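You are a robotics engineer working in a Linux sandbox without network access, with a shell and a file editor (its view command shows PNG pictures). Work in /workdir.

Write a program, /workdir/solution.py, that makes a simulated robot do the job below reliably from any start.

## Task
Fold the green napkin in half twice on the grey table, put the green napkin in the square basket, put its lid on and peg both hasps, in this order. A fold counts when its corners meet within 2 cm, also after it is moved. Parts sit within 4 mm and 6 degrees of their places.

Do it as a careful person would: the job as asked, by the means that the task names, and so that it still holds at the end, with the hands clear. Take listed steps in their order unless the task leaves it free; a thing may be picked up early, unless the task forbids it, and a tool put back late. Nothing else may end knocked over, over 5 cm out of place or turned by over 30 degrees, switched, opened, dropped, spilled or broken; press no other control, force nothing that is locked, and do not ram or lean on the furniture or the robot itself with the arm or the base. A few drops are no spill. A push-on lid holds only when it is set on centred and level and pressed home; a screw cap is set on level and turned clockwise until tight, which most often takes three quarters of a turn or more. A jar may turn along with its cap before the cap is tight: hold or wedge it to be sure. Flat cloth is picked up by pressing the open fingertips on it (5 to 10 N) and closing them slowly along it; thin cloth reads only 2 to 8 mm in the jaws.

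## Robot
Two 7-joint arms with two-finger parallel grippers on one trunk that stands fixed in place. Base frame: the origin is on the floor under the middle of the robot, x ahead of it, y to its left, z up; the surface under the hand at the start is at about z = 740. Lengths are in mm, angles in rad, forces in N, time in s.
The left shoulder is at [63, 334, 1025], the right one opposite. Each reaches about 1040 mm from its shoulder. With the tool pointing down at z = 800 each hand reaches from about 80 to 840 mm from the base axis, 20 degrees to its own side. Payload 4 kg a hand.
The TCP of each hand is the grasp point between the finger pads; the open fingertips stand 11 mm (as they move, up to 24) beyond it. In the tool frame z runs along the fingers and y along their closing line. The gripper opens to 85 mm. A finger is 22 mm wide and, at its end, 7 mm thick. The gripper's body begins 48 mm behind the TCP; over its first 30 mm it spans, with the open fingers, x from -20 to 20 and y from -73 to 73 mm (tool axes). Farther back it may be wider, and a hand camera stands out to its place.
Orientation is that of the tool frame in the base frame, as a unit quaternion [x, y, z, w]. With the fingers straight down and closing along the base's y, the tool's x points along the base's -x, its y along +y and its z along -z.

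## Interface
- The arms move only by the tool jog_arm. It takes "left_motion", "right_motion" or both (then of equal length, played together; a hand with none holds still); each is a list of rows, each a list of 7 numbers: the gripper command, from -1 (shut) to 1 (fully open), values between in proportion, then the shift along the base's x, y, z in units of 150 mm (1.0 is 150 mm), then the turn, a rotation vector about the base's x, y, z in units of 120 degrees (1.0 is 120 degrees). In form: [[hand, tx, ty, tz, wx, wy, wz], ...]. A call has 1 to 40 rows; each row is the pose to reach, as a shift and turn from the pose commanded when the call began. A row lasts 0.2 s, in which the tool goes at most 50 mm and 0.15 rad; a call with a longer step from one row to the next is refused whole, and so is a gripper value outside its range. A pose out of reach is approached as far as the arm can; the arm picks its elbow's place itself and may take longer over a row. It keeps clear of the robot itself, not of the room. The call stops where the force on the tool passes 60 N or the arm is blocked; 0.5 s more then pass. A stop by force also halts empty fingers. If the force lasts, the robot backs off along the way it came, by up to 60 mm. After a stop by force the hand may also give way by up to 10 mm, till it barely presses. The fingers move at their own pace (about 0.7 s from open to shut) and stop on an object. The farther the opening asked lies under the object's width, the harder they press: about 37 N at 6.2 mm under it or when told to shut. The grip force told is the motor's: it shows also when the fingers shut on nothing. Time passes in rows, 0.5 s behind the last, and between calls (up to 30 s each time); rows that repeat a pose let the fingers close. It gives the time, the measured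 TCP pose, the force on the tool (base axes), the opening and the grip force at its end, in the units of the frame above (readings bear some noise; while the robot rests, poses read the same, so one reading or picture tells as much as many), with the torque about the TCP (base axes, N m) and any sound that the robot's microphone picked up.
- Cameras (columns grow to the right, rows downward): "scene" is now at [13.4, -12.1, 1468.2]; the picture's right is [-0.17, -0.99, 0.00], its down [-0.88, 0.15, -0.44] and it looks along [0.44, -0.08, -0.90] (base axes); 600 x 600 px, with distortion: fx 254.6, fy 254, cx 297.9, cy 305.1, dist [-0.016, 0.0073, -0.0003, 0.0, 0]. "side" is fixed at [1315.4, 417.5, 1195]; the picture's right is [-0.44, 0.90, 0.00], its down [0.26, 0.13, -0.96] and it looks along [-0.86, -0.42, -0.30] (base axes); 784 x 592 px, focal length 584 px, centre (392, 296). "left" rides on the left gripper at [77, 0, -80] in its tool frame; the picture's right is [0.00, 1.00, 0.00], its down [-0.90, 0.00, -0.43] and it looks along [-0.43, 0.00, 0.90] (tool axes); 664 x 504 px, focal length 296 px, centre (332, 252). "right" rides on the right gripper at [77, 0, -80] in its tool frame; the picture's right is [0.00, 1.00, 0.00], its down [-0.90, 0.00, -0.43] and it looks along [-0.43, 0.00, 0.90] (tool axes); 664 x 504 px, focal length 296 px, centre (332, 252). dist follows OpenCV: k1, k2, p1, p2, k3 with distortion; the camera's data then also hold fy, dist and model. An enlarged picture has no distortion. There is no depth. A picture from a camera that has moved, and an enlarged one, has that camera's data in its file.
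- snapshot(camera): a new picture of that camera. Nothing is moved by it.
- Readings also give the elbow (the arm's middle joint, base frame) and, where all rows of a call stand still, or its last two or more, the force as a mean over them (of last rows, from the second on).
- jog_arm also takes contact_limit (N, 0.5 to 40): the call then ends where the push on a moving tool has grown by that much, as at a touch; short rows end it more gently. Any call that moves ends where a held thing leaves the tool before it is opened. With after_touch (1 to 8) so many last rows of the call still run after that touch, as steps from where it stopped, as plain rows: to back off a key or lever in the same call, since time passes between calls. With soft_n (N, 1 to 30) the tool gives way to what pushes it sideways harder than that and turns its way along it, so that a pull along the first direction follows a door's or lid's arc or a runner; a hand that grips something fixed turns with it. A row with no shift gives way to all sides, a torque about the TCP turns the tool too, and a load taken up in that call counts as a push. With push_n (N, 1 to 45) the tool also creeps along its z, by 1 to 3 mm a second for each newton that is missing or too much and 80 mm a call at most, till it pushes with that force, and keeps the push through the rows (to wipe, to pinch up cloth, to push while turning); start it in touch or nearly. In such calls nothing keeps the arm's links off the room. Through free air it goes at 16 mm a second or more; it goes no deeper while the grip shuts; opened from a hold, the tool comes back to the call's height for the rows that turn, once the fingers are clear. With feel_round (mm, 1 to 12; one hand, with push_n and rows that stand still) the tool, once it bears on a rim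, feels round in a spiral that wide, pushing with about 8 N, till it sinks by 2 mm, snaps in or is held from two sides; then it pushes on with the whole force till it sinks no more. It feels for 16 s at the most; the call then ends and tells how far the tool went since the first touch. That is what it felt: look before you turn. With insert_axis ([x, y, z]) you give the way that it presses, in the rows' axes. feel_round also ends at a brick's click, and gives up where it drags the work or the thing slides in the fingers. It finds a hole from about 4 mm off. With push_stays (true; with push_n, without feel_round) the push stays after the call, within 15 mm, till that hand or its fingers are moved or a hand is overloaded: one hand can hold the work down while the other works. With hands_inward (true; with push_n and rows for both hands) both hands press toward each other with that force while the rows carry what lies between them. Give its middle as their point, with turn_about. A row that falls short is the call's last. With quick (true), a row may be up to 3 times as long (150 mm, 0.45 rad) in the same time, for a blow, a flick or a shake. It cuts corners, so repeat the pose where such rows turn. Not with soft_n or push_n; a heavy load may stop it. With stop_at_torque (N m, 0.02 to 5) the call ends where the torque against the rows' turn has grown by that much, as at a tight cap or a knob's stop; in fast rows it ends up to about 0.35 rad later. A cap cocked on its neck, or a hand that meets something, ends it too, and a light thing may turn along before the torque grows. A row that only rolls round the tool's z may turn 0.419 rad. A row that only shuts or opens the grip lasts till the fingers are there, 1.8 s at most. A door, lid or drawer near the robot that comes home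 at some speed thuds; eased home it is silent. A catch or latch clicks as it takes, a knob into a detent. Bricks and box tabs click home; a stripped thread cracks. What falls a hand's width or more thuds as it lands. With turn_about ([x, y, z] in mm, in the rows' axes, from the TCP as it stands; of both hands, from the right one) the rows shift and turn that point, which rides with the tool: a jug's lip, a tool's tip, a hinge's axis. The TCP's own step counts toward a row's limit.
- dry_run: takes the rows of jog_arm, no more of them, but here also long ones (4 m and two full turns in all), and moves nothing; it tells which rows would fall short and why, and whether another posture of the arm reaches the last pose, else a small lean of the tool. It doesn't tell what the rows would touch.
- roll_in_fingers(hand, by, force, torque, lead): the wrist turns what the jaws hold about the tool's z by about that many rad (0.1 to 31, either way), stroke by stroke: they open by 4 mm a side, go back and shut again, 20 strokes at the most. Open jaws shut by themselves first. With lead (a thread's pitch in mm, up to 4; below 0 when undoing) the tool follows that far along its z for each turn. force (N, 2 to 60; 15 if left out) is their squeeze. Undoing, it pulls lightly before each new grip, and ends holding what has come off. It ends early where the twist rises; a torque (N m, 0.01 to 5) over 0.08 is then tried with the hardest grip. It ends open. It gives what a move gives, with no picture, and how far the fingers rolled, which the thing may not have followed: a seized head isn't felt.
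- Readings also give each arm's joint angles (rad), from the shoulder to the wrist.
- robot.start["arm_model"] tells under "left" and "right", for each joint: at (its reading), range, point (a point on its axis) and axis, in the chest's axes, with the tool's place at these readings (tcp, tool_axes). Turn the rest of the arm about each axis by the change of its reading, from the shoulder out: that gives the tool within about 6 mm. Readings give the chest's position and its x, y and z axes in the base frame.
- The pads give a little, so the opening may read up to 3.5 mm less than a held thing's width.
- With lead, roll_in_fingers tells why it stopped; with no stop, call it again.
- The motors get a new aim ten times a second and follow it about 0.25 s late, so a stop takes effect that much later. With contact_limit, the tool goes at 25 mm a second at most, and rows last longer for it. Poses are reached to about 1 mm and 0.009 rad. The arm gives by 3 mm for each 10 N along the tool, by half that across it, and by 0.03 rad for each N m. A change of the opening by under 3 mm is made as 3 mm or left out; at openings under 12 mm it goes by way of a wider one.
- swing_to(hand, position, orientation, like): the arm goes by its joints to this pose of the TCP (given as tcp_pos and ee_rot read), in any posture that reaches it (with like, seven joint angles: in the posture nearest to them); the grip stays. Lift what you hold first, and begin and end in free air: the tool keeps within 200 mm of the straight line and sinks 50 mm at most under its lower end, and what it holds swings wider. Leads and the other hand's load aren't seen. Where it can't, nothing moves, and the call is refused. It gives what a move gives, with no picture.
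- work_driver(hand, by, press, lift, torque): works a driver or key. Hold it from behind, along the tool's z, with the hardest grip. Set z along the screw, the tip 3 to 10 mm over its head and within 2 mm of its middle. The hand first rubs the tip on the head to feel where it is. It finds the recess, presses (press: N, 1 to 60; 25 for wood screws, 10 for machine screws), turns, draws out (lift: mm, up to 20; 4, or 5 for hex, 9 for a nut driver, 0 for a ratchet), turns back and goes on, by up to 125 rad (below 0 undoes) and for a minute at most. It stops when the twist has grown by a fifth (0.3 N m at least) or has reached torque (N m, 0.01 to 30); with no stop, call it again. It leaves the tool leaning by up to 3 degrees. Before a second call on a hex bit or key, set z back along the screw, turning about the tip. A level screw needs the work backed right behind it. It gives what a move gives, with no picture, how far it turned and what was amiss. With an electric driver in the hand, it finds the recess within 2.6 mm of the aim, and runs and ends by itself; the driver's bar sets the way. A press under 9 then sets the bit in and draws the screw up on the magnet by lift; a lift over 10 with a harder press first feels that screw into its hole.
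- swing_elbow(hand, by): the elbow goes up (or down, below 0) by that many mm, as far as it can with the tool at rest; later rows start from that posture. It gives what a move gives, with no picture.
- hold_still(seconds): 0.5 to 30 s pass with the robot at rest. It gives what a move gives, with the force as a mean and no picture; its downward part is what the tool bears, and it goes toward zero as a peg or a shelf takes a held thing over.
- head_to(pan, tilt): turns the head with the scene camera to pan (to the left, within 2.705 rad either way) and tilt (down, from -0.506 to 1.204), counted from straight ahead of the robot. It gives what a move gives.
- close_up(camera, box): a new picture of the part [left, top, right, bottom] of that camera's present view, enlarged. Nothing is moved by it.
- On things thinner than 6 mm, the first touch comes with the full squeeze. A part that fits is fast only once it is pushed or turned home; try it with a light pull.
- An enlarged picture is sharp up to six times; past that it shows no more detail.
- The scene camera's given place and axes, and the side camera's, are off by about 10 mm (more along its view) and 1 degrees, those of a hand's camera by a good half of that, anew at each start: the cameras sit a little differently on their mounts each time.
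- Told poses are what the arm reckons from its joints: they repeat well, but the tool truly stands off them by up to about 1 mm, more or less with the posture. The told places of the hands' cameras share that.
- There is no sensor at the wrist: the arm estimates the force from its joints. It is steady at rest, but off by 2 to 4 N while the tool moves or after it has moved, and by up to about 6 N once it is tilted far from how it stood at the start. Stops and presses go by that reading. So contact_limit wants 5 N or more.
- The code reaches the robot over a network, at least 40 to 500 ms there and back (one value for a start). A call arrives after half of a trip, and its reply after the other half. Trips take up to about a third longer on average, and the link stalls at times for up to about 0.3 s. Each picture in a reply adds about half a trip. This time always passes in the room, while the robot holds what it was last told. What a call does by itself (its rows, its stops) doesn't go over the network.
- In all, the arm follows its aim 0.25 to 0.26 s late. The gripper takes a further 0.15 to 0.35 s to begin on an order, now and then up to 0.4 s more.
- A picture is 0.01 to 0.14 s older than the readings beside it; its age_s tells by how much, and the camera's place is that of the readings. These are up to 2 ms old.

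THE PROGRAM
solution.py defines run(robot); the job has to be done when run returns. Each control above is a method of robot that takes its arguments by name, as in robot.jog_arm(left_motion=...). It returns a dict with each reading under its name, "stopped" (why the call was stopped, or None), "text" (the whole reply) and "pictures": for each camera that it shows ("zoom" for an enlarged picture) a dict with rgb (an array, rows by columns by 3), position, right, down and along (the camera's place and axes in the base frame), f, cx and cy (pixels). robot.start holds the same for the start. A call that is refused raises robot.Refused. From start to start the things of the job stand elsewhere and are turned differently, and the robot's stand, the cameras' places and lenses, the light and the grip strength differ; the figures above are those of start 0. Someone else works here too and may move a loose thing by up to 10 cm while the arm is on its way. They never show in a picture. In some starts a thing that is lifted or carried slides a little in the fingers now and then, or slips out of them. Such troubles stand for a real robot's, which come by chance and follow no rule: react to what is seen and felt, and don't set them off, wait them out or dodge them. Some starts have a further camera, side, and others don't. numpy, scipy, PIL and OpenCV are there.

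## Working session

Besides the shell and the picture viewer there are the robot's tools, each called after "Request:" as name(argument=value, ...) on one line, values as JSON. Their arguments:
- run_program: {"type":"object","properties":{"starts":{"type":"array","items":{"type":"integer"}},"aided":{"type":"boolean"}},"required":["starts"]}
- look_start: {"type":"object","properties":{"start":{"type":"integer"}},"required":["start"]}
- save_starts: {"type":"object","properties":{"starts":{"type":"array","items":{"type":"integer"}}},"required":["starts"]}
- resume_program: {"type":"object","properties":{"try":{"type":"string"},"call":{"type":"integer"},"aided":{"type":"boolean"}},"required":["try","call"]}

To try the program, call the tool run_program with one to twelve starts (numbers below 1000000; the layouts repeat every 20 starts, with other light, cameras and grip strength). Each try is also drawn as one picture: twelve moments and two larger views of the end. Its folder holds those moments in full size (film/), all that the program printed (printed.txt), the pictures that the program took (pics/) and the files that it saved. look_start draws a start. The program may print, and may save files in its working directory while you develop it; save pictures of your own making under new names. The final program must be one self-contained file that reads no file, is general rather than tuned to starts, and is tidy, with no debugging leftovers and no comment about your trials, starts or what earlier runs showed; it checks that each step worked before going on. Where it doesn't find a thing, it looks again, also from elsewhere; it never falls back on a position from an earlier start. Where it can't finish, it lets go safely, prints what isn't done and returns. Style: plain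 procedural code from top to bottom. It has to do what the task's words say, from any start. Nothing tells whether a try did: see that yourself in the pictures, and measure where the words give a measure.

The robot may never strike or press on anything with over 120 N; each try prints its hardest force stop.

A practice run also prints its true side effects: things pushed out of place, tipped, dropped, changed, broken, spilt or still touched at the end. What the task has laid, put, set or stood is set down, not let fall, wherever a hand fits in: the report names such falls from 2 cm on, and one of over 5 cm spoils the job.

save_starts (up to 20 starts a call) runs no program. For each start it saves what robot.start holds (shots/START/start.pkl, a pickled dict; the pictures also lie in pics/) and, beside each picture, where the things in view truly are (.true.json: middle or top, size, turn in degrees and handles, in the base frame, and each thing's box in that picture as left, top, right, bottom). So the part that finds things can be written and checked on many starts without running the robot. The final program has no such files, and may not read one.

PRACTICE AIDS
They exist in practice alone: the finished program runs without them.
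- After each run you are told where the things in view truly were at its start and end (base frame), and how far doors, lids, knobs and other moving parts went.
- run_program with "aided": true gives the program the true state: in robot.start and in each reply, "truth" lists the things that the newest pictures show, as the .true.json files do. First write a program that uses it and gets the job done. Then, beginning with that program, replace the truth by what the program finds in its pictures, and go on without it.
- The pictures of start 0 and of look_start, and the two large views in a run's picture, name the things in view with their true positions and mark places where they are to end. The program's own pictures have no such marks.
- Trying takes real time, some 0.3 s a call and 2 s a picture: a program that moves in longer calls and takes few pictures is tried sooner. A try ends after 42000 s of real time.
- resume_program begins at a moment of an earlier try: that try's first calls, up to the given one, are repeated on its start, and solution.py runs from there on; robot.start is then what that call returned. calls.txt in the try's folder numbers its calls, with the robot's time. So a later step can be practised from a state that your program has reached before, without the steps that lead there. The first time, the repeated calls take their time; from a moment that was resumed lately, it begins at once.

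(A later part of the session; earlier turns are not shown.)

View /workdir/v/a.png

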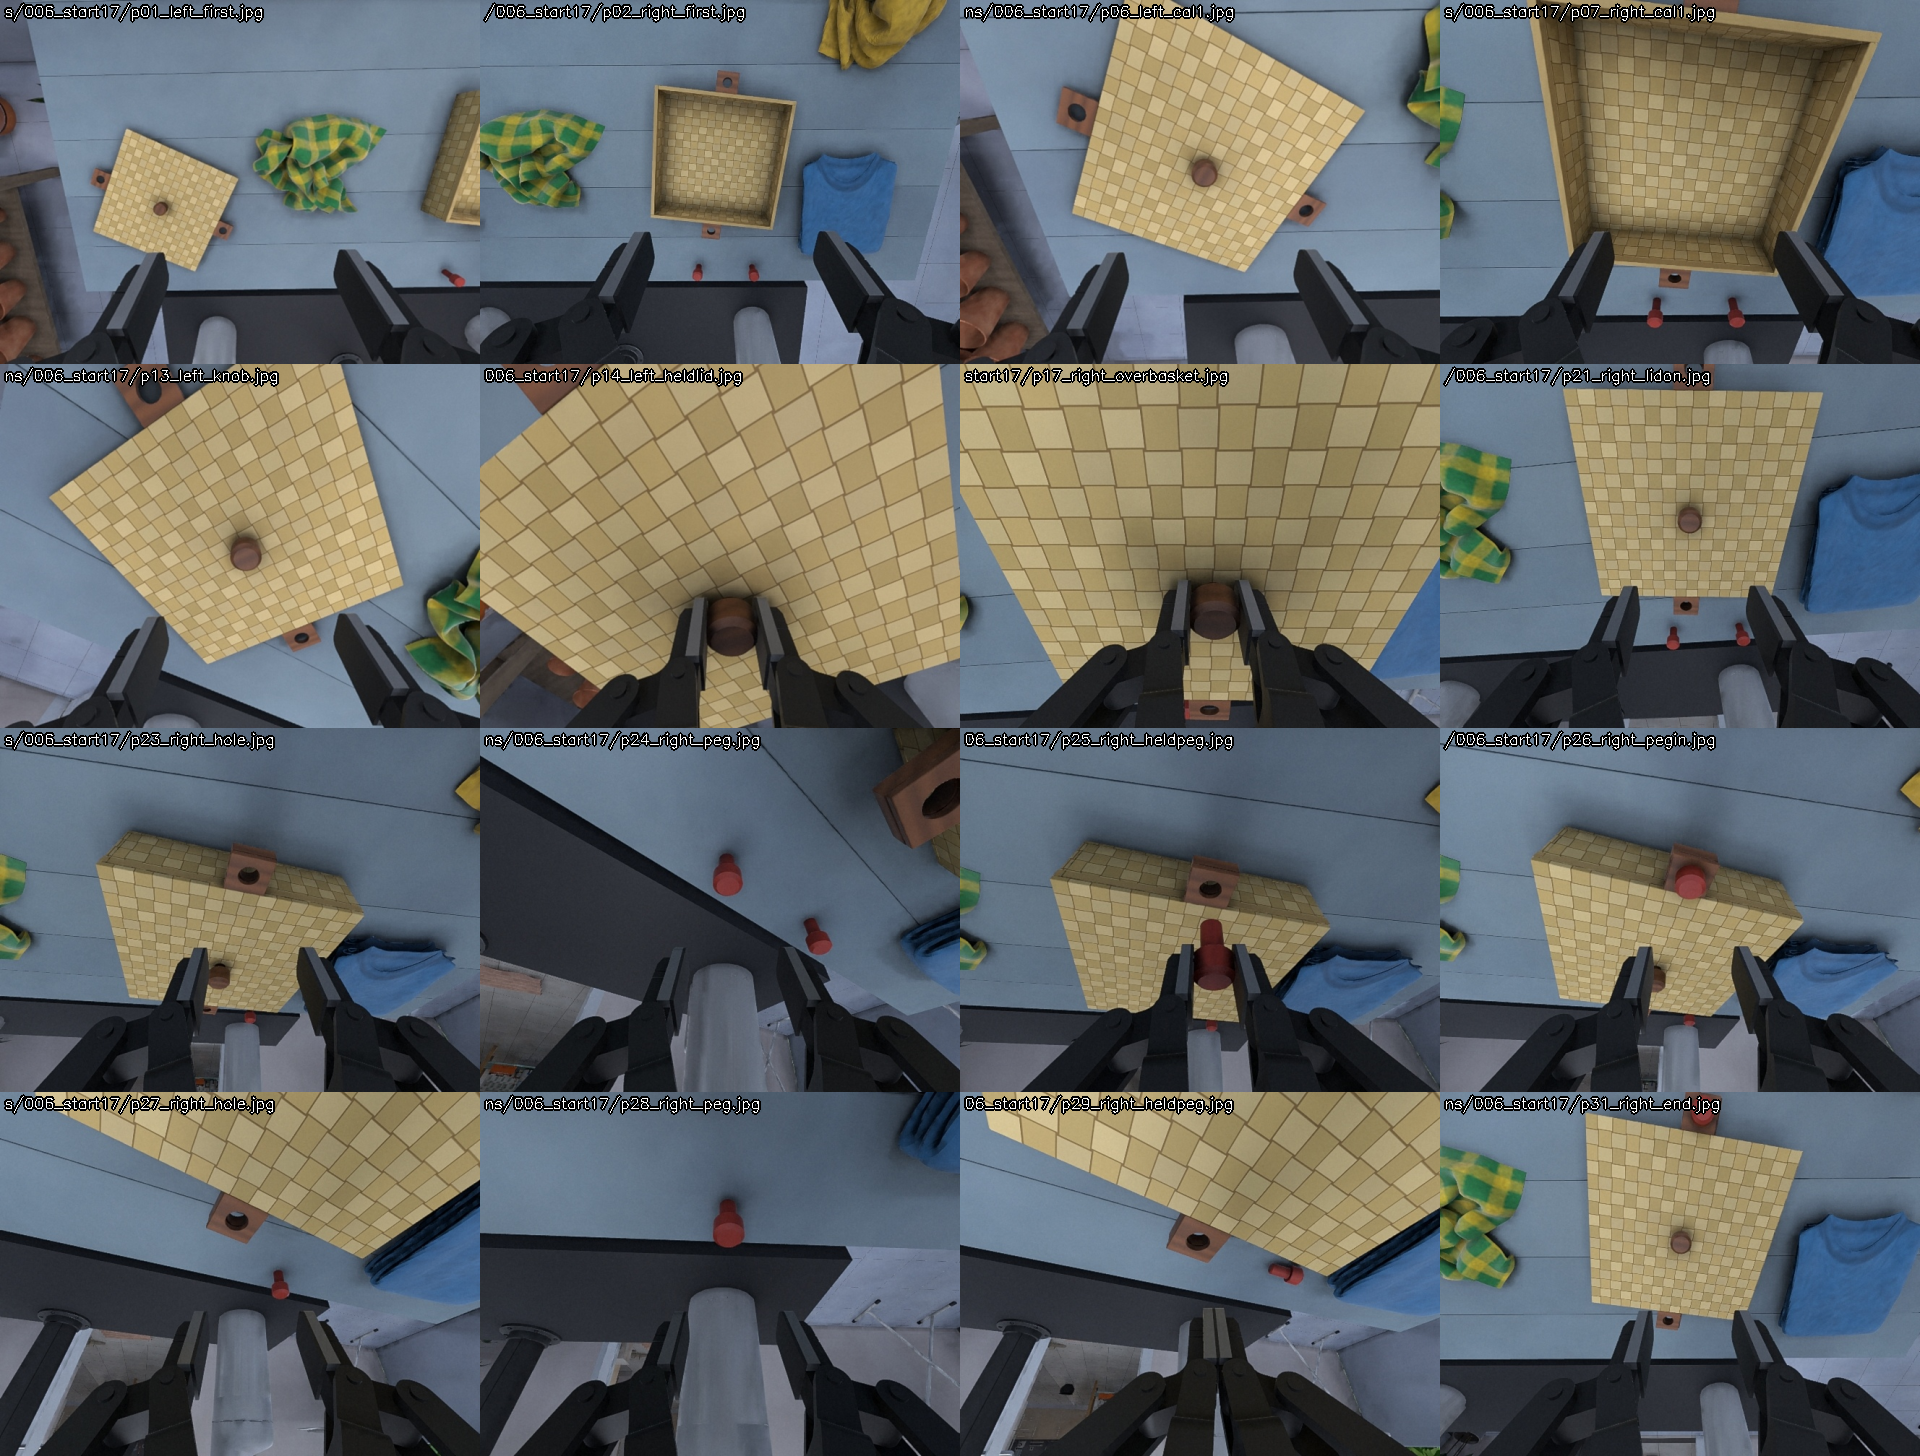

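```bash
cd /workdir; ls; ls src tools 2>/dev/null; wc -l src/*; cat src/lib3.py
```

```text
__pycache__
pics
runs
shots
solution.py
src
start0
tools
v
src:
cals.py
chain.py
chain2.py
chain3.py
cloth.py
cloth2.py
cloth3.py
cloth4.py
cloth5.py
dbg.py
exp1.py
exp10.py
exp11.py
exp12.py
exp13.py
exp14.py
exp15.py
exp16.py
exp17.py
exp18.py
exp19.py
exp2.py
exp20.py
exp21.py
exp3.py
exp4.py
exp5.py
exp6.py
exp7.py
exp8.py
exp9.py
lib0.py
lib1.py
lib2.py
lib3.py

tools:
cal.py
ear2.py
ear3.py
earpic.py
ears.py
f1.py
fake.py
flat.py
heap.py
kin.py
ld.py
mk.sh
mk7.sh
mk8.sh
mont.py
p1.py
rect.py
sum.py
sum2.py
sum3.py
sv.py
t_fake.py
t_hold.py
tips.py
tr.py
tri.py
     1 src/cals.py
    55 src/chain.py
    52 src/chain2.py
    57 src/chain3.py
   173 src/cloth.py
   275 src/cloth2.py
   287 src/cloth3.py
   286 src/cloth4.py
   324 src/cloth5.py
    28 src/dbg.py
    30 src/exp1.py
    63 src/exp10.py
    63 src/exp11.py
    74 src/exp12.py
    37 src/exp13.py
    37 src/exp14.py
    25 src/exp15.py
    45 src/exp16.py
    26 src/exp17.py
    23 src/exp18.py
    31 src/exp19.py
    65 src/exp2.py
    44 src/exp20.py
    31 src/exp21.py
    80 src/exp3.py
    82 src/exp4.py
    71 src/exp5.py
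    22 src/exp6.py
    31 src/exp7.py
    44 src/exp8.py
    35 src/exp9.py
    87 src/lib0.py
   151 src/lib1.py
   154 src/lib2.py
   154 src/lib3.py
  3043 total
import re
import time
import cv2
import numpy as np
from scipy.optimize import least_squares
from scipy.spatial.transform import Rotation

HANDS = ("left", "right")
SIDE = {"left": 1, "right": -1}
SHOULDER = {"left": np.array([60.0, 335.0, 1025.0]), "right": np.array([60.0, -335.0, 1025.0])}
TABLE_Z = 740.0
UP = np.array([0.0, 0.0, 1.0])
TIP = 24.3
now = {}
grip = {"left": 85.0, "right": 85.0}

def note(reply):
    now.update({k: v for k, v in reply.items() if k != "pictures"})
    return reply

def where(hand):
    return np.array(now[hand + "_tcp_pos"], float)

def facing(hand):
    return Rotation.from_quat(now[hand + "_ee_rot"])

def gap(hand):
    return now[hand + "_gripper_width"]

def at(xy, z):
    return np.array([xy[0], xy[1], z], float)

def unit(angle):
    return np.array([np.cos(angle), np.sin(angle)])

def heading(v):
    return np.arctan2(v[1], v[0])

def nearest(angle, to, period):
    return to + (angle - to + period / 2) % period - period / 2

def tool(yaw, lean=(0, 0)):
    """Fingers down, the camera toward yaw, the wrist leaning by lean (rad along x and y)."""
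    return Rotation.from_rotvec([-lean[1], lean[0], 0]) * Rotation.from_euler("xz", [np.pi, yaw])

def bearing(hand, xy):
    return heading(np.asarray(xy)[:2] - SHOULDER[hand][:2])

def reaches(hand, pos, rot):
    return 272 < np.linalg.norm(pos - 309.5 * rot.apply(UP) - SHOULDER[hand]) < 718

def play(robot, tracks, regardless=False, **options):
    """Sends rows of (position, orientation, opening) for one hand or both, in as many calls as they need."""
    while True:
        jump = max(max(np.linalg.norm(t[0][0] - where(h)) / 49, (t[0][1] * facing(h).inv()).magnitude() / 0.145) for h, t in tracks.items())
        lead = np.arange(1, np.ceil(jump)) / np.ceil(jump)
        tracks = {h: [(where(h) + s * (t[0][0] - where(h)), Rotation.from_rotvec(s * (t[0][1] * facing(h).inv()).as_rotvec()) * facing(h), t[0][2]) for s in lead] + t
                  for h, t in tracks.items()}
        turned = np.max([[(rot * facing(h).inv()).magnitude() for _, rot, _ in t[:40]] for h, t in tracks.items()], axis=0)
        count = np.argmax(np.r_[turned > 2.8, True])
        motions = {h + "_motion": [[float(np.clip(width / 42.5 - 1, -1, 1)), *((pos - where(h)) / 150).tolist(),
                                    *((rot * facing(h).inv()).as_rotvec() / np.radians(120)).tolist()]
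                                   for pos, rot, width in t[:count]] for h, t in tracks.items()}
        reply = note(robot.jog_arm(**motions, **options))
        grip.update({h: t[count - 1][2] for h, t in tracks.items()})
        if reply["stopped"]:
            log('stopped', reply['stopped'][:110])
            if not (regardless and "left the tool" in reply["stopped"]):
                return reply
            count = int(re.search(r"row (\d+)", reply["stopped"])[1])
            reply = dict(reply, stopped=None)
        tracks = {h: t[count:] for h, t in tracks.items()}
        if not any(tracks.values()):
            return reply

def move(robot, speed=230.0, **goals):
    """goals: hand=[(pos, rot or None, width or None), ...]"""
    options = {k: goals.pop(k) for k in list(goals) if k not in HANDS}
    state = {h: (where(h), facing(h), grip[h]) for h in goals}
    tracks = {h: [] for h in goals}
    for leg in range(len(next(iter(goals.values())))):
        ends, turns, rows = {}, {}, 1
        for h in goals:
            goal = list(goals[h][leg]) + [None, None]
            ends[h] = tuple(state[h][i] if goal[i] is None else goal[i] for i in range(3))
            middle = tool(bearing(h, (state[h][0] + ends[h][0]) / 2))
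            turns[h] = middle, (state[h][1] * middle.inv()).as_rotvec(), (ends[h][1] * middle.inv()).as_rotvec()
            rows = max(rows, np.linalg.norm(ends[h][0] - state[h][0]) / (0.2 * speed), np.linalg.norm(turns[h][2] - turns[h][1]) / 0.135)
        rows = int(np.ceil(rows))
        for h in goals:
            middle, a, b = turns[h]
            for s in np.arange(1, rows + 1) / rows:
                tracks[h].append((state[h][0] + s * (ends[h][0] - state[h][0]), Rotation.from_rotvec(a + s * (b - a)) * middle, ends[h][2]))
            state[h] = ends[h]
    reply = play(robot, tracks, **options)
    for h in goals:
        e = np.linalg.norm(where(h) - state[h][0]), (facing(h) * state[h][1].inv()).magnitude()
        if not reply['stopped'] and (e[0] > 6 or e[1] > 0.04) and 'push_n' not in options: log('SHORT', h, np.round(e, 2), state[h][0].round(), now[h + '_joint angles'])
    return reply

def stand(robot, hand, pos, rot):
    like = [-SIDE[hand] * bearing(hand, pos), 0.4, 0, 1.5, 0, 1.25, 0]
    note(robot.swing_to(hand=hand, position=list(map(float, pos)), orientation=rot.as_quat().tolist(), like=like))

def project(pic, points):
    d = np.asarray(points, float) - pic["position"]
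    depth = d @ pic["along"]
    return np.stack([pic["cx"] + pic["f"] * (d @ pic["right"]) / depth, pic["cy"] + pic["f"] * (d @ pic["down"]) / depth], -1)

def top_view(pic, centre, half, z=TABLE_Z + 1, step=1.0):
    """rows along x, columns along y"""
    a = np.arange(-half, half + step / 2, step)
    x, y = np.meshgrid(centre[0] + a, centre[1] + a, indexing="ij")
    uv = project(pic, np.stack([x, y, np.full_like(x, z)], -1)).astype(np.float32)
    return cv2.remap(pic["rgb"], uv[..., 0] - 0.5, uv[..., 1] - 0.5, cv2.INTER_LINEAR)

camera_error = {"left": np.zeros(6), "right": np.zeros(6)}

def corrected(pic, error):
    """The picture with its camera shifted (mm) and turned (rad) in its own axes."""
    axes = np.array([pic["right"], pic["down"], pic["along"]]).T
    right, down, along = (axes @ Rotation.from_rotvec(error[3:]).as_matrix()).T
    return dict(pic, position=pic["position"] + axes @ error[:3], right=right, down=down, along=along)

def on_plane(pic, uv, z):
    rays = np.outer(uv[:, 0] - pic["cx"], pic["right"]) + np.outer(uv[:, 1] - pic["cy"], pic["down"]) + pic["f"] * np.asarray(pic["along"])
    return (pic["position"] + rays * ((z - pic["position"][2]) / rays[:, 2])[:, None])[:, :2]

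def mount_error(pics, centre, z):
    sift = cv2.SIFT_create(1500, contrastThreshold=0.01)
    found = []
    for pic in pics:
        keys, looks = sift.detectAndCompute(cv2.cvtColor(top_view(pic, centre, 200, z, 0.8), cv2.COLOR_RGB2GRAY), None)
        xy = (np.array([k.pt[::-1] for k in keys]) - 0.25) * 0.8 - 200 + centre
        uv = project(pic, np.c_[xy, np.full(len(xy), z)])
        seen = (uv > 8).all(1) & (uv < (656, 295)).all(1)
        found.append((uv[seen], xy[seen], looks[seen]))
    pairs = []
    for i in range(len(pics)):
        for j in range(i):
            best = cv2.BFMatcher().knnMatch(found[i][2], found[j][2], k=2)
            a, b = np.array([(p.queryIdx, p.trainIdx) for p, q in best if p.distance < 0.75 * q.distance], int).reshape(-1, 2).T
            near = np.linalg.norm(found[i][1][a] - found[j][1][b], axis=1) < 45
            pairs.append((i, j, found[i][0][a[near]], found[j][0][b[near]]))

    def misses(error):
        cams = [corrected(pic, error) for pic in pics]
        return np.concatenate([(on_plane(cams[i], a, z) - on_plane(cams[j], b, z)).ravel() for i, j, a, b in pairs])

    error = np.zeros(6)
    for scale in (6, 2, 0.5):
        error = least_squares(misses, error, loss="cauchy", f_scale=scale, x_scale=[1, 1, 1, .003, .003, .003]).x
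    r = np.linalg.norm(misses(error).reshape(-1, 2), axis=1)
    return error, (r < 1.5).sum(), len(r)
```

```bash
cd /workdir; cat src/cloth5.py
```

```text
NAPKIN = 358.0
VIEW = 330

def photo(robot, hand, tag=''):
    return corrected(snap(robot, hand, tag=tag), camera_error[hand])

def square(centre, yaw, long, wide):
    return np.array([centre + a * long / 2 * unit(yaw) + b * wide / 2 * unit(yaw + np.pi / 2) for a, b in ((1, 1), (1, -1), (-1, -1), (-1, 1))])

def paint(shape, polygons):
    mask = np.zeros(shape, np.uint8)
    for p in polygons:
        cv2.fillConvexPoly(mask, cv2.convexHull(np.round(np.asarray(p)[:, ::-1]).astype(np.int32)), 1)
    return mask

def disc(radius):
    return cv2.getStructuringElement(cv2.MORPH_ELLIPSE, (2 * radius + 1, 2 * radius + 1))

def outlines(things):
    return [square(c, yaw, *size) for c, yaw in things for size in ((236, 236), (304, 44))]

def tints(view):
    """Red and blue against green, with the table's grey as 1."""
    rgb = cv2.GaussianBlur(view.astype(np.float32), (0, 0), 1) + 3
    red, blue = rgb[..., 0] / rgb[..., 1], rgb[..., 2] / rgb[..., 1]
    grey = (rgb[..., 1] > 70) & (np.abs(red - 0.93) < 0.2) & (np.abs(blue - 1.05) < 0.2)
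    return red / np.median(red[grey]), blue / np.median(blue[grey]), rgb[..., 1]

def cloth_in(pic, centre, things):
    red, blue, light = tints(top_view(pic, centre, VIEW))
    coloured = (np.minimum(red, blue) < 0.68) & (blue < 0.93) & (light > 20)
    hidden = [np.r_[p, on_plane(pic, project(pic, np.c_[p, np.full(4, top)]), TABLE_Z)] for thing, top in things for p in outlines([thing])]
    coloured &= cv2.dilate(paint(red.shape, [p - centre + VIEW for p in hidden]), disc(3)) == 0
    green = cv2.morphologyEx((coloured & (red < 0.8)).astype(np.uint8), cv2.MORPH_OPEN, disc(1))
    return coloured & (cv2.dilate(green, disc(26)) > 0)

def survey(robot, y, things, tag='top'):
    centre = np.array([480.0, y])
    move(robot, **{h: [(at(centre + (0, SIDE[h] * 130), 1050), tool(SIDE[h] * np.pi / 2), 50)] for h in HANDS})
    left, right = (cloth_in(photo(robot, h, tag), centre, things) for h in HANDS)
    mask = cv2.morphologyEx(np.c_[right[:, :VIEW], left[:, VIEW:]].astype(np.uint8), cv2.MORPH_OPEN, disc(1))
    rim = max(cv2.findContours(mask, cv2.RETR_EXTERNAL, cv2.CHAIN_APPROX_NONE)[0], key=cv2.contourArea)
    return rim[:, 0, ::-1] + centre - VIEW

def area(rim):
    return cv2.contourArea(rim.astype(np.float32))

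def raster(rim, origin, yaw, size, polygons=()):
    """The outline filled in, rows along yaw, with origin in the middle."""
    axes = np.array([unit(yaw), unit(yaw + np.pi / 2)]).T
    mask = np.zeros((2 * size + 1, 2 * size + 1), np.uint8)
    cv2.fillPoly(mask, [np.round(((rim - origin) @ axes + size)[:, ::-1]).astype(np.int32)], 1)
    return mask, paint(mask.shape, [(p - origin) @ axes + size for p in polygons]), axes

def pose(hand, tip, yaw, lean=(0, 0)):
    """The pose with the shut fingertips at tip, leaning further only as far as the arm's reach needs."""
    wrist = tip - (TIP + 309.5) * tool(yaw, lean).apply(UP) - SHOULDER[hand]
    away = unit(heading(wrist)) * (1 if np.linalg.norm(wrist) < 500 else -1)
    for extra in np.arange(0, 1.2, 0.03):
        rot = tool(yaw, lean + extra * away)
        if reaches(hand, tip - TIP * rot.apply(UP), rot):
            break
    return tip - TIP * rot.apply(UP), rot

def tip_of(hand):
    return where(hand) + TIP * facing(hand).apply(UP)

def hold_between(left, right, inward=()):
    """Two fingertip places as their middle, span and line (from right to left)."""
    return dict(middle=(left + right) / 2, span=np.linalg.norm(left - right), line=nearest(heading(left - right), np.pi / 2, 2 * np.pi), inward=inward, hands=HANDS)

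def pair(hold, z, lean=(0, 0), width=None, **changes):
    hold = dict(dict(splay=0.03, across=False), **{**hold, **changes})
    along = unit(hold["line"])
    yaw = {h: hold["line"] + (-np.pi / 2 if hold["across"] else np.pi * ((h == "right") != (h in hold["inward"]))) for h in HANDS}
    return {h: pose(h, at(hold["middle"] + SIDE[h] * hold["span"] / 2 * along, z), yaw[h], lean + SIDE[h] * hold["splay"] * along) + (width,) for h in hold["hands"]}

def carry(robot, poses, **options):
    return move(robot, regardless=True, **{h: [p[h] for p in poses] for h in poses[0]}, **options)

def bring(robot, hold, z, middle, line, top):
    """Lifts the held cloth from z to top while it turns and goes to its new place."""
    steps = [dict(middle=hold["middle"] + s * (middle - hold["middle"]), line=hold["line"] + s * (line - hold["line"])) for s in (0.25, 0.5, 0.75, 1)]
    reply = carry(robot, [pair(hold, z + (top - z) * rise, **step) for step, rise in zip(steps, (0.4, 0.75, 1, 1))])
    hold.update(steps[-1])
    return reply

def stroke(robot, hold, rows, **options):
    """Both hands alike: rows of a shift from where they stand and an opening."""
    return play(robot, {h: [(where(h) + shift, facing(h), width) for shift, width in rows] for h in hold["hands"]}, regardless=True, **options)

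def pinch(robot, hold, width, direct=False, plough=(0, 0), lean=(0, 0), push=9):
    """Presses the open fingertips on the cloth, gathers a ridge between them and takes hold of it."""
    shorter = 57.15 - np.sqrt(57.15 ** 2 - (width / 2 - 5) ** 2)
    if carry(robot, [pair(hold, 830, lean, width), pair(hold, TABLE_Z + 4 - shorter + width / 2 * np.linalg.norm(lean), lean, width)])["stopped"]:
        return False
    widths = np.r_[[width] * 4, np.linspace(width, 14, int((width - 14) / 6) + 1), [7, 0, 0, 0] if direct else []]
    stroke(robot, hold, [(at(plough, 0) * (width - max(w, 4)) / 2, w) for w in widths], push_n=push); rep('gathered')
    hold["middle"] = hold["middle"] + np.array(plough) * (width - max(widths[-1], 4)) / 2
    if not direct:
        stroke(robot, hold, [(8 * UP, 17)])
        stroke(robot, hold, [(0 * UP, 0)])
    if max(map(gap, hold["hands"])) > 9:
        note(robot.hold_still(seconds=1))
    rep('PINCH')
    return min(map(gap, hold["hands"])) > 1.3

def let_go(robot, hold):
    move(robot, **{h: [(at(where(h), TABLE_Z + TIP + 18), tool(heading(facing(h).apply([1, 0, 0])))), (None, None, 50), (None,), (at(where(h), 880),)] for h in hold["hands"]})

def inside(rim, point):
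    return cv2.pointPolygonTest(rim.astype(np.float32), tuple(map(float, point)), True)

def sides_of(rim, last_way):
    """Pairs of the outline's tips with the way out across them, the likeliest edge of the napkin first."""
    tips = cv2.approxPolyDP(cv2.convexHull(rim.astype(np.float32)), 8, True)[:, 0]
    sides = []
    for i, j in zip(*np.triu_indices(len(tips), 1)):
        a, b = sorted((tips[i], tips[j]), key=lambda p: -p[1])
        length = np.linalg.norm(a - b)
        way = unit(heading(a - b) + np.pi / 2)
        way *= np.sign(way @ (a - rim.mean(0)))
        bulge = ((rim - a) @ way).max()
        dent = -min(0, *(inside(rim, p) for p in np.linspace(a, b, 12)))
        crooked = [np.mean([abs(inside(rim, tip - s * way)) for s in (25, 50, 75, 100, 125)]) for tip in (a, b)]
        score = min(length, NAPKIN - 20) - 1.2 * bulge - 0.6 * dent - 1.5 * np.minimum(crooked, 25).sum() + DICE.normal(0, 6)
        score = a @ unit(0.95) + b @ unit(-0.95) if last_way is None else score - 70 * (way @ last_way > 0.8)
        if 150 < length < NAPKIN + 25:
            sides.append((score, a, b, way, max(crooked) + bulge < 14))
    return [side[1:] for side in sorted(sides, key=lambda side: -side[0])]

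def pinch_spots(rim, line, footprint, things, near):
    """For each hand the places that it reaches with both fingers on the cloth and clear of other things."""
    mask, blocked, axes = raster(rim, rim.mean(0), line, 300, outlines(things))
    fits = cv2.erode(mask, np.ones(footprint, np.uint8)) > cv2.dilate(blocked, np.ones((51, 125), np.uint8))
    spots = rim.mean(0) + (np.argwhere(fits) - 300) @ axes.T
    return {h: spots[(spots[:, 0] > near + 32) & (np.abs(np.linalg.norm(spots - SHOULDER[h][:2], axis=1) - 488) < 224)] for h in HANDS}

def closest(points, to):
    return points[np.argmin(np.linalg.norm(points - to, axis=1))] if len(points) else np.full(2, np.inf)

def edge_hold(rim, last_way, things, near):
    """Where to pinch the two ends of an edge, and whether that edge will face ahead or back."""
    for a, b, way, clean in sides_of(rim, last_way):
        spots = pinch_spots(rim, heading(a - b), (27, 75) if clean else (17, 65), things, near)
        for tips in sorted([(a, b), (b, a)], key=lambda t: (t[1] - t[0]) @ (0.6 * np.sign(way[1]), 1)):
            found = [closest(spots[h], tip) for h, tip in zip(HANDS, tips)]
            if np.linalg.norm(np.subtract(found, tips), axis=1).max() < 105:
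                hold = hold_between(*found)
                hold["inward"] = [h for h, p in zip(HANDS, found) if np.pi / 2 + SIDE[h] * (hold["line"] - np.pi / 2 - bearing(h, p)) > 2.7]
                if hold["span"] > (190 if hold["inward"] else 130) and np.sin(hold["line"]) > -0.35:
                    return hold, np.sign(way @ unit(hold["line"] - np.pi / 2))
    return None, 0

def tip_hold(rim, things, near, deep=False):
    """Where one hand can pinch an outlying tip of the cloth, or the top layer alone."""
    spots = pinch_spots(rim, np.pi / 2, (71, 111) if deep else (17, 65), things, near)
    way = unit(DICE.uniform(-np.pi, np.pi))
    if deep:
        tips = cv2.approxPolyDP(cv2.convexHull(rim.astype(np.float32)), 15, True)[:, 0]
        i = np.argmax(np.linalg.norm(tips - np.roll(tips, 1, 0), axis=1))
        way = unit(heading(tips[i] - tips[i - 1]) + np.pi / 2)
        way *= np.sign(way @ (rim.mean(0) - tips[i]))
    for hand in HANDS[::1 if rim.mean(0)[1] + 100 * way[1] > 0 else -1]:
        if len(spots[hand]):
            spot = spots[hand][np.argmax(spots[hand] @ way)]
            return dict(middle=spot, span=0, line=np.pi / 2, inward=(), hands=(hand,)), np.sign(way[0])
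    return None, 0

def spread(robot, hold, ahead, lane, near):
    """Lifts the napkin by an edge, pulls that taut and draws it out flat on the table."""
    log('HOLD', {k: np.round(v, 2).tolist() if k not in ('inward', 'hands') else v for k, v in hold.items()}, ahead)
    for idle in set(HANDS) - set(hold["hands"]):
        move(robot, **{idle: [(np.array([480, lane + SIDE[idle] * 350, 1050]),)]})
    if not pinch(robot, hold, 50):
        let_go(robot, hold)
        return False
    start, end = (235, 635) if ahead > 0 else (max(near + 495, 780), max(near + 95, 355))
    hold["span"] *= 0.98
    carry(robot, [pair(hold, 800)])
    bring(robot, hold, 800, np.array([start, lane]), np.pi / 2, 1090); rep('up')
    if hold["hands"] == HANDS:
        carry(robot, [pair(hold, 1090, span=345)], contact_limit=5); rep('stretch')
        hold["span"] = np.linalg.norm(tip_of("left") - tip_of("right")) - 5; log('span %.0f' % hold['span'])
    dwell(robot, hold['hands'][0])
    path = ((start + ahead * 45, 1055), (start + ahead * 125, 1010), (end, 770), (end, 760), (end - ahead * 18, 745))
    carry(robot, [pair(hold, z, middle=np.array([x, lane])) for x, z in path], speed=200); rep('laid')
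    rows = [(0, 0)] * 3 + [(w / 2, w) for w in (14, 23, 32, 41, 50)] + [(40, 50), (55, 50), (70, 50)]
    stroke(robot, hold, [(np.array([ahead * x, 0, 0]), w) for x, w in rows], push_n=6)
    stroke(robot, hold, [(25 * UP, 50), (60 * UP, 50)])
    return True

def dwell(robot, hand):
    for n in range(V['dwell'] + 1):
        snap(robot, hand, tag='air'); c = C()
        if c[3, 2] > 850: return
        log('AIR', n, (c[3] - c[2]).round(), (c[3] - c[0]).round(), np.linalg.norm(c[3] - c[[2, 0]], axis=1).round(), np.linalg.norm(c[1] - c[[2, 0]], axis=1).round())
        if n < V['dwell']: note(robot.hold_still(seconds=3))

def edge_line(rim, a, b):
    """A point and the direction of the rim's straight edge that runs from near a to near b."""
    along = (b - a) / np.linalg.norm(b - a)
    d = rim - a
    near = rim[(d @ along > 25) & ((rim - b) @ along < -25) & (np.abs(d @ [-along[1], along[0]]) < 25)]
    if len(near) < 20:
        return a, along
    vx, vy, x, y = cv2.fitLine(near.astype(np.float32), cv2.DIST_HUBER, 1, 0.01, 0.01).ravel()
    return np.array([x, y]), np.array([vx, vy])

def crossing(a, b):
    return a[0] + a[1] * np.linalg.solve(np.c_[a[1], -b[1]], b[0] - a[0])[0]

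def corners_of(rim):
    """The corners of the four-sided outline: far left, far right, near right, near left."""
    centre, size, angle = cv2.minAreaRect(rim.astype(np.float32))
    yaw = nearest(np.radians(angle), 0, np.pi / 2)
    box = square(np.array(centre), yaw, *(size if abs(np.cos(yaw - np.radians(angle))) > 0.5 else size[::-1]))
    edges = [edge_line(rim, box[i - 1], box[i]) for i in range(4)]
    return np.array([crossing(edges[i], edges[(i + 1) % 4]) for i in range(4)])

def misfit(rim, long, wide):
    """How far the outline is from a rectangle of this size: in its sides' lengths, along them and at its corners."""
    c = corners_of(rim)
    sizes = np.linalg.norm(c - np.roll(c, 1, 0), axis=1) - (long, wide, long, wide)
    stray = max(abs(inside(rim, p)) for i in range(4) for p in np.linspace(c[i - 1], c[i], 21)[3:-3])
    ears = [-inside(rim, p) for p in c]
    log('MISFIT', sizes.round(), 'stray %.1f' % stray, 'ears', np.round(ears), 'area %.3f' % (area(rim) / long / wide), c.round().tolist())
    return np.abs(sizes).max(), stray, max(ears)

def ears_of(rim):
    """For each corner how much of it is turned under, its tip as it would lie and the way in from there."""
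    c = corners_of(rim)
    ears = []
    for i in range(4):
        ways = [unit(heading(c[j] - c[i])) for j in (i - 1, (i + 1) % 4)]
        tip = crossing(*(edge_line(rim, c[i], c[i] + 115 * way) for way in ways))
        ears.append((-inside(rim, tip), tip, heading(ways[0] + ways[1])))
    log('EARS', [round(e[0]) for e in ears])
    return ears

def turn_out(robot, size, tip, way, lane):
    """Raises a ridge along the diagonal behind a tucked corner, which lets it spring open, and smooths it again."""
    hand = "left" if tip[1] > lane else "right"
    back, width = V['fix'][V['fixes'] % len(V['fix'])]; V['fixes'] += 1
    hold = dict(middle=tip + (2 * max(size, 12) + back) * unit(way), span=0, line=nearest(way, bearing(hand, tip), np.pi), inward=("right",), hands=(hand,), splay=0)
    pinch(robot, hold, width, direct=True)
    carry(robot, [pair(hold, 785)])
    for n in range(3):
        snap(robot, hand, tag='fix'); log('FIX', back, width, (C()[3] - tip_of(hand)).round(), np.linalg.norm(C()[3] - tip_of(hand)).round())
        if n < 2: note(robot.hold_still(seconds=2))
    carry(robot, [pair(hold, 745)])
    stroke(robot, hold, [(0 * UP, w) for w in (0, 0, 0, 14, 23, 32, 41, width, width)], push_n=6)
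    move(robot, **{hand: [(where(hand) + 60 * UP,), (at((480, lane + SIDE[hand] * 130), 950),)]})

def middle_hold(corners, insets, inward=()):
    left, right = (corners[0] + corners[3]) / 2, (corners[1] + corners[2]) / 2
    along = unit(heading(left - right))
    return hold_between(left - insets[0] * along, right + insets[1] * along, inward)

def set_free(robot, hands):
    back = {h: where(h) - 45 * facing(h).apply(UP) for h in hands}
    move(robot, speed=120, **{h: [(None, None, 22), (None,), (back[h],), pose(h, tip_of(h) - 45 * facing(h).apply(UP) + 50 * UP, heading(facing(h).apply([1, 0, 0])))] for h in hands})

def lay(robot, hold, end, line, way, run, top, tag):
    """Lifts till the layers hang together and draws them out on the table."""
    see(robot, tag + 'shut')
    carry(robot, [pair(hold, 770), pair(hold, 840)])
    bring(robot, hold, 840, end - run * way, line, top)
    hold['span'] += 2
    see(robot, tag + 'hang')
    path = ((run - 25, top - 52, 0), (run - 90, top - 62, 0.1), (100, 825, 0.27), (0, 753, 0.45))
    carry(robot, [pair(hold, z, lean * way, middle=end - back * way) for back, z, lean in path], speed=200); see(robot, tag + 'laid')

def roll(robot, hand, centre, out, into, radius, tilt, angles, sign=1):
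    """Carries the held end of the crease round its middle, over the cloth."""
    out, into = at(out, 0), at(into, 0)
    rows = []
    for a in angles:
        ray, level = (np.cos(a) * out + np.sin(a) * (np.cos(t) * into + np.sin(t) * UP) for t in (tilt, min(tilt, 0.7)))
        down = 0.48 * into - UP
        down -= (down @ level) * level
        down /= np.linalg.norm(down)
        rot = Rotation.from_matrix(np.c_[sign * level, np.cross(down, sign * level), down])
        tip = at(centre, 786) + radius * ray + 33 * down
        rows.append((tip - TIP * down, rot))
    return move(robot, regardless=True, speed=V.get('speed', 200), **{hand: rows})

def scoop(robot, hold, inward, depth, rise, follow):
    """The inner finger pins the layers while the outer one raises their fold against it."""
    hand, widest = hold["hands"][0], depth + 12
    def rows(width):
        tilt = np.arcsin(min(0.3, rise / max(width, 1)))
        shorter = 57.15 - np.sqrt(57.15 ** 2 - (width / 2 - 5) ** 2)
        z = TABLE_Z + (width / 2 + 7) * np.sin(tilt) - shorter * np.cos(tilt)
        return pair(hold, z, -tilt * inward, middle=hold["middle"] + (depth - follow * (widest - width) / 2 - width / 2 * np.cos(tilt) + shorter * np.sin(tilt)) * inward)[hand]
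    first = rows(widest)
    if carry(robot, [{hand: (first[0] + z * UP, first[1], widest)} for z in (80, 40, 4)])["stopped"]:
        return False
    see(robot, 'Tdown')
    widths = np.r_[[widest] * 4, np.linspace(widest, 8, int((widest - 8) / 4) + 1), 4, 0, 0, 0]
    play(robot, {hand: [(rows(max(w, 4))[0] - first[0] + where(hand), rows(max(w, 4))[1], ahead) for w, ahead in zip(widths, np.r_[widths[1:], 0])]}, regardless=True, push_n=8)
    hold["middle"] = tip_of(hand)[:2]
    if gap(hand) > 9:
        note(robot.hold_still(seconds=1))
    rep('SCOOP')
    return gap(hand) > 1.3

def haul(robot, hold, basket, length, top):
    """Draws the packet by its fold over the basket's wall and lays it on the bottom."""
    centre, way = basket[0], unit(nearest(basket[1], -np.pi / 2, np.pi / 2))
    start, gate = hold["middle"], centre - 150 * way
    reach = np.linalg.norm(gate - start)
    knots = np.array([start, start + reach / 3 * unit(hold["line"] - np.pi / 2), gate - reach / 3 * way, gate])
    rows = []
    for s in np.linspace(0, 1, 7)[1:]:
        middle = np.array([(1 - s) ** 3, 3 * s * (1 - s) ** 2, 3 * s * s * (1 - s), s ** 3]) @ knots
        ahead = np.array([(1 - s) ** 2, 2 * s * (1 - s), s * s]) @ np.diff(knots, axis=0)
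        rows.append(pair(hold, 741 + (top - 741) * min(1, s + 0.2), middle=middle, line=heading(ahead) + np.pi / 2))
    hold["line"] = heading(way) + np.pi / 2
    see(robot, 'Tshut')
    carry(robot, rows, speed=150); move(robot, left=[(at(centre - 150 * way + (-20, 220), 950), tool(0, (0, 0.8)))]); see(robot, 'Tgate', 'left')
    carry(robot, [pair(hold, z, middle=centre + d * way) for d, z in ((-85, top), (-45, 790))], speed=120); see(robot, 'Trim', 'left')
    carry(robot, [pair(hold, z, middle=centre + d * way) for d, z in ((0, 765), (length - 80, 753))], speed=120); see(robot, 'Tin', 'left')
    stroke(robot, hold, [(at(way * w / 2, 0), w) for w in (14, 20, 24, 24, 24)] + [(at(way * 12, z), 24) for z in (25, 50, 80, 120)])
```

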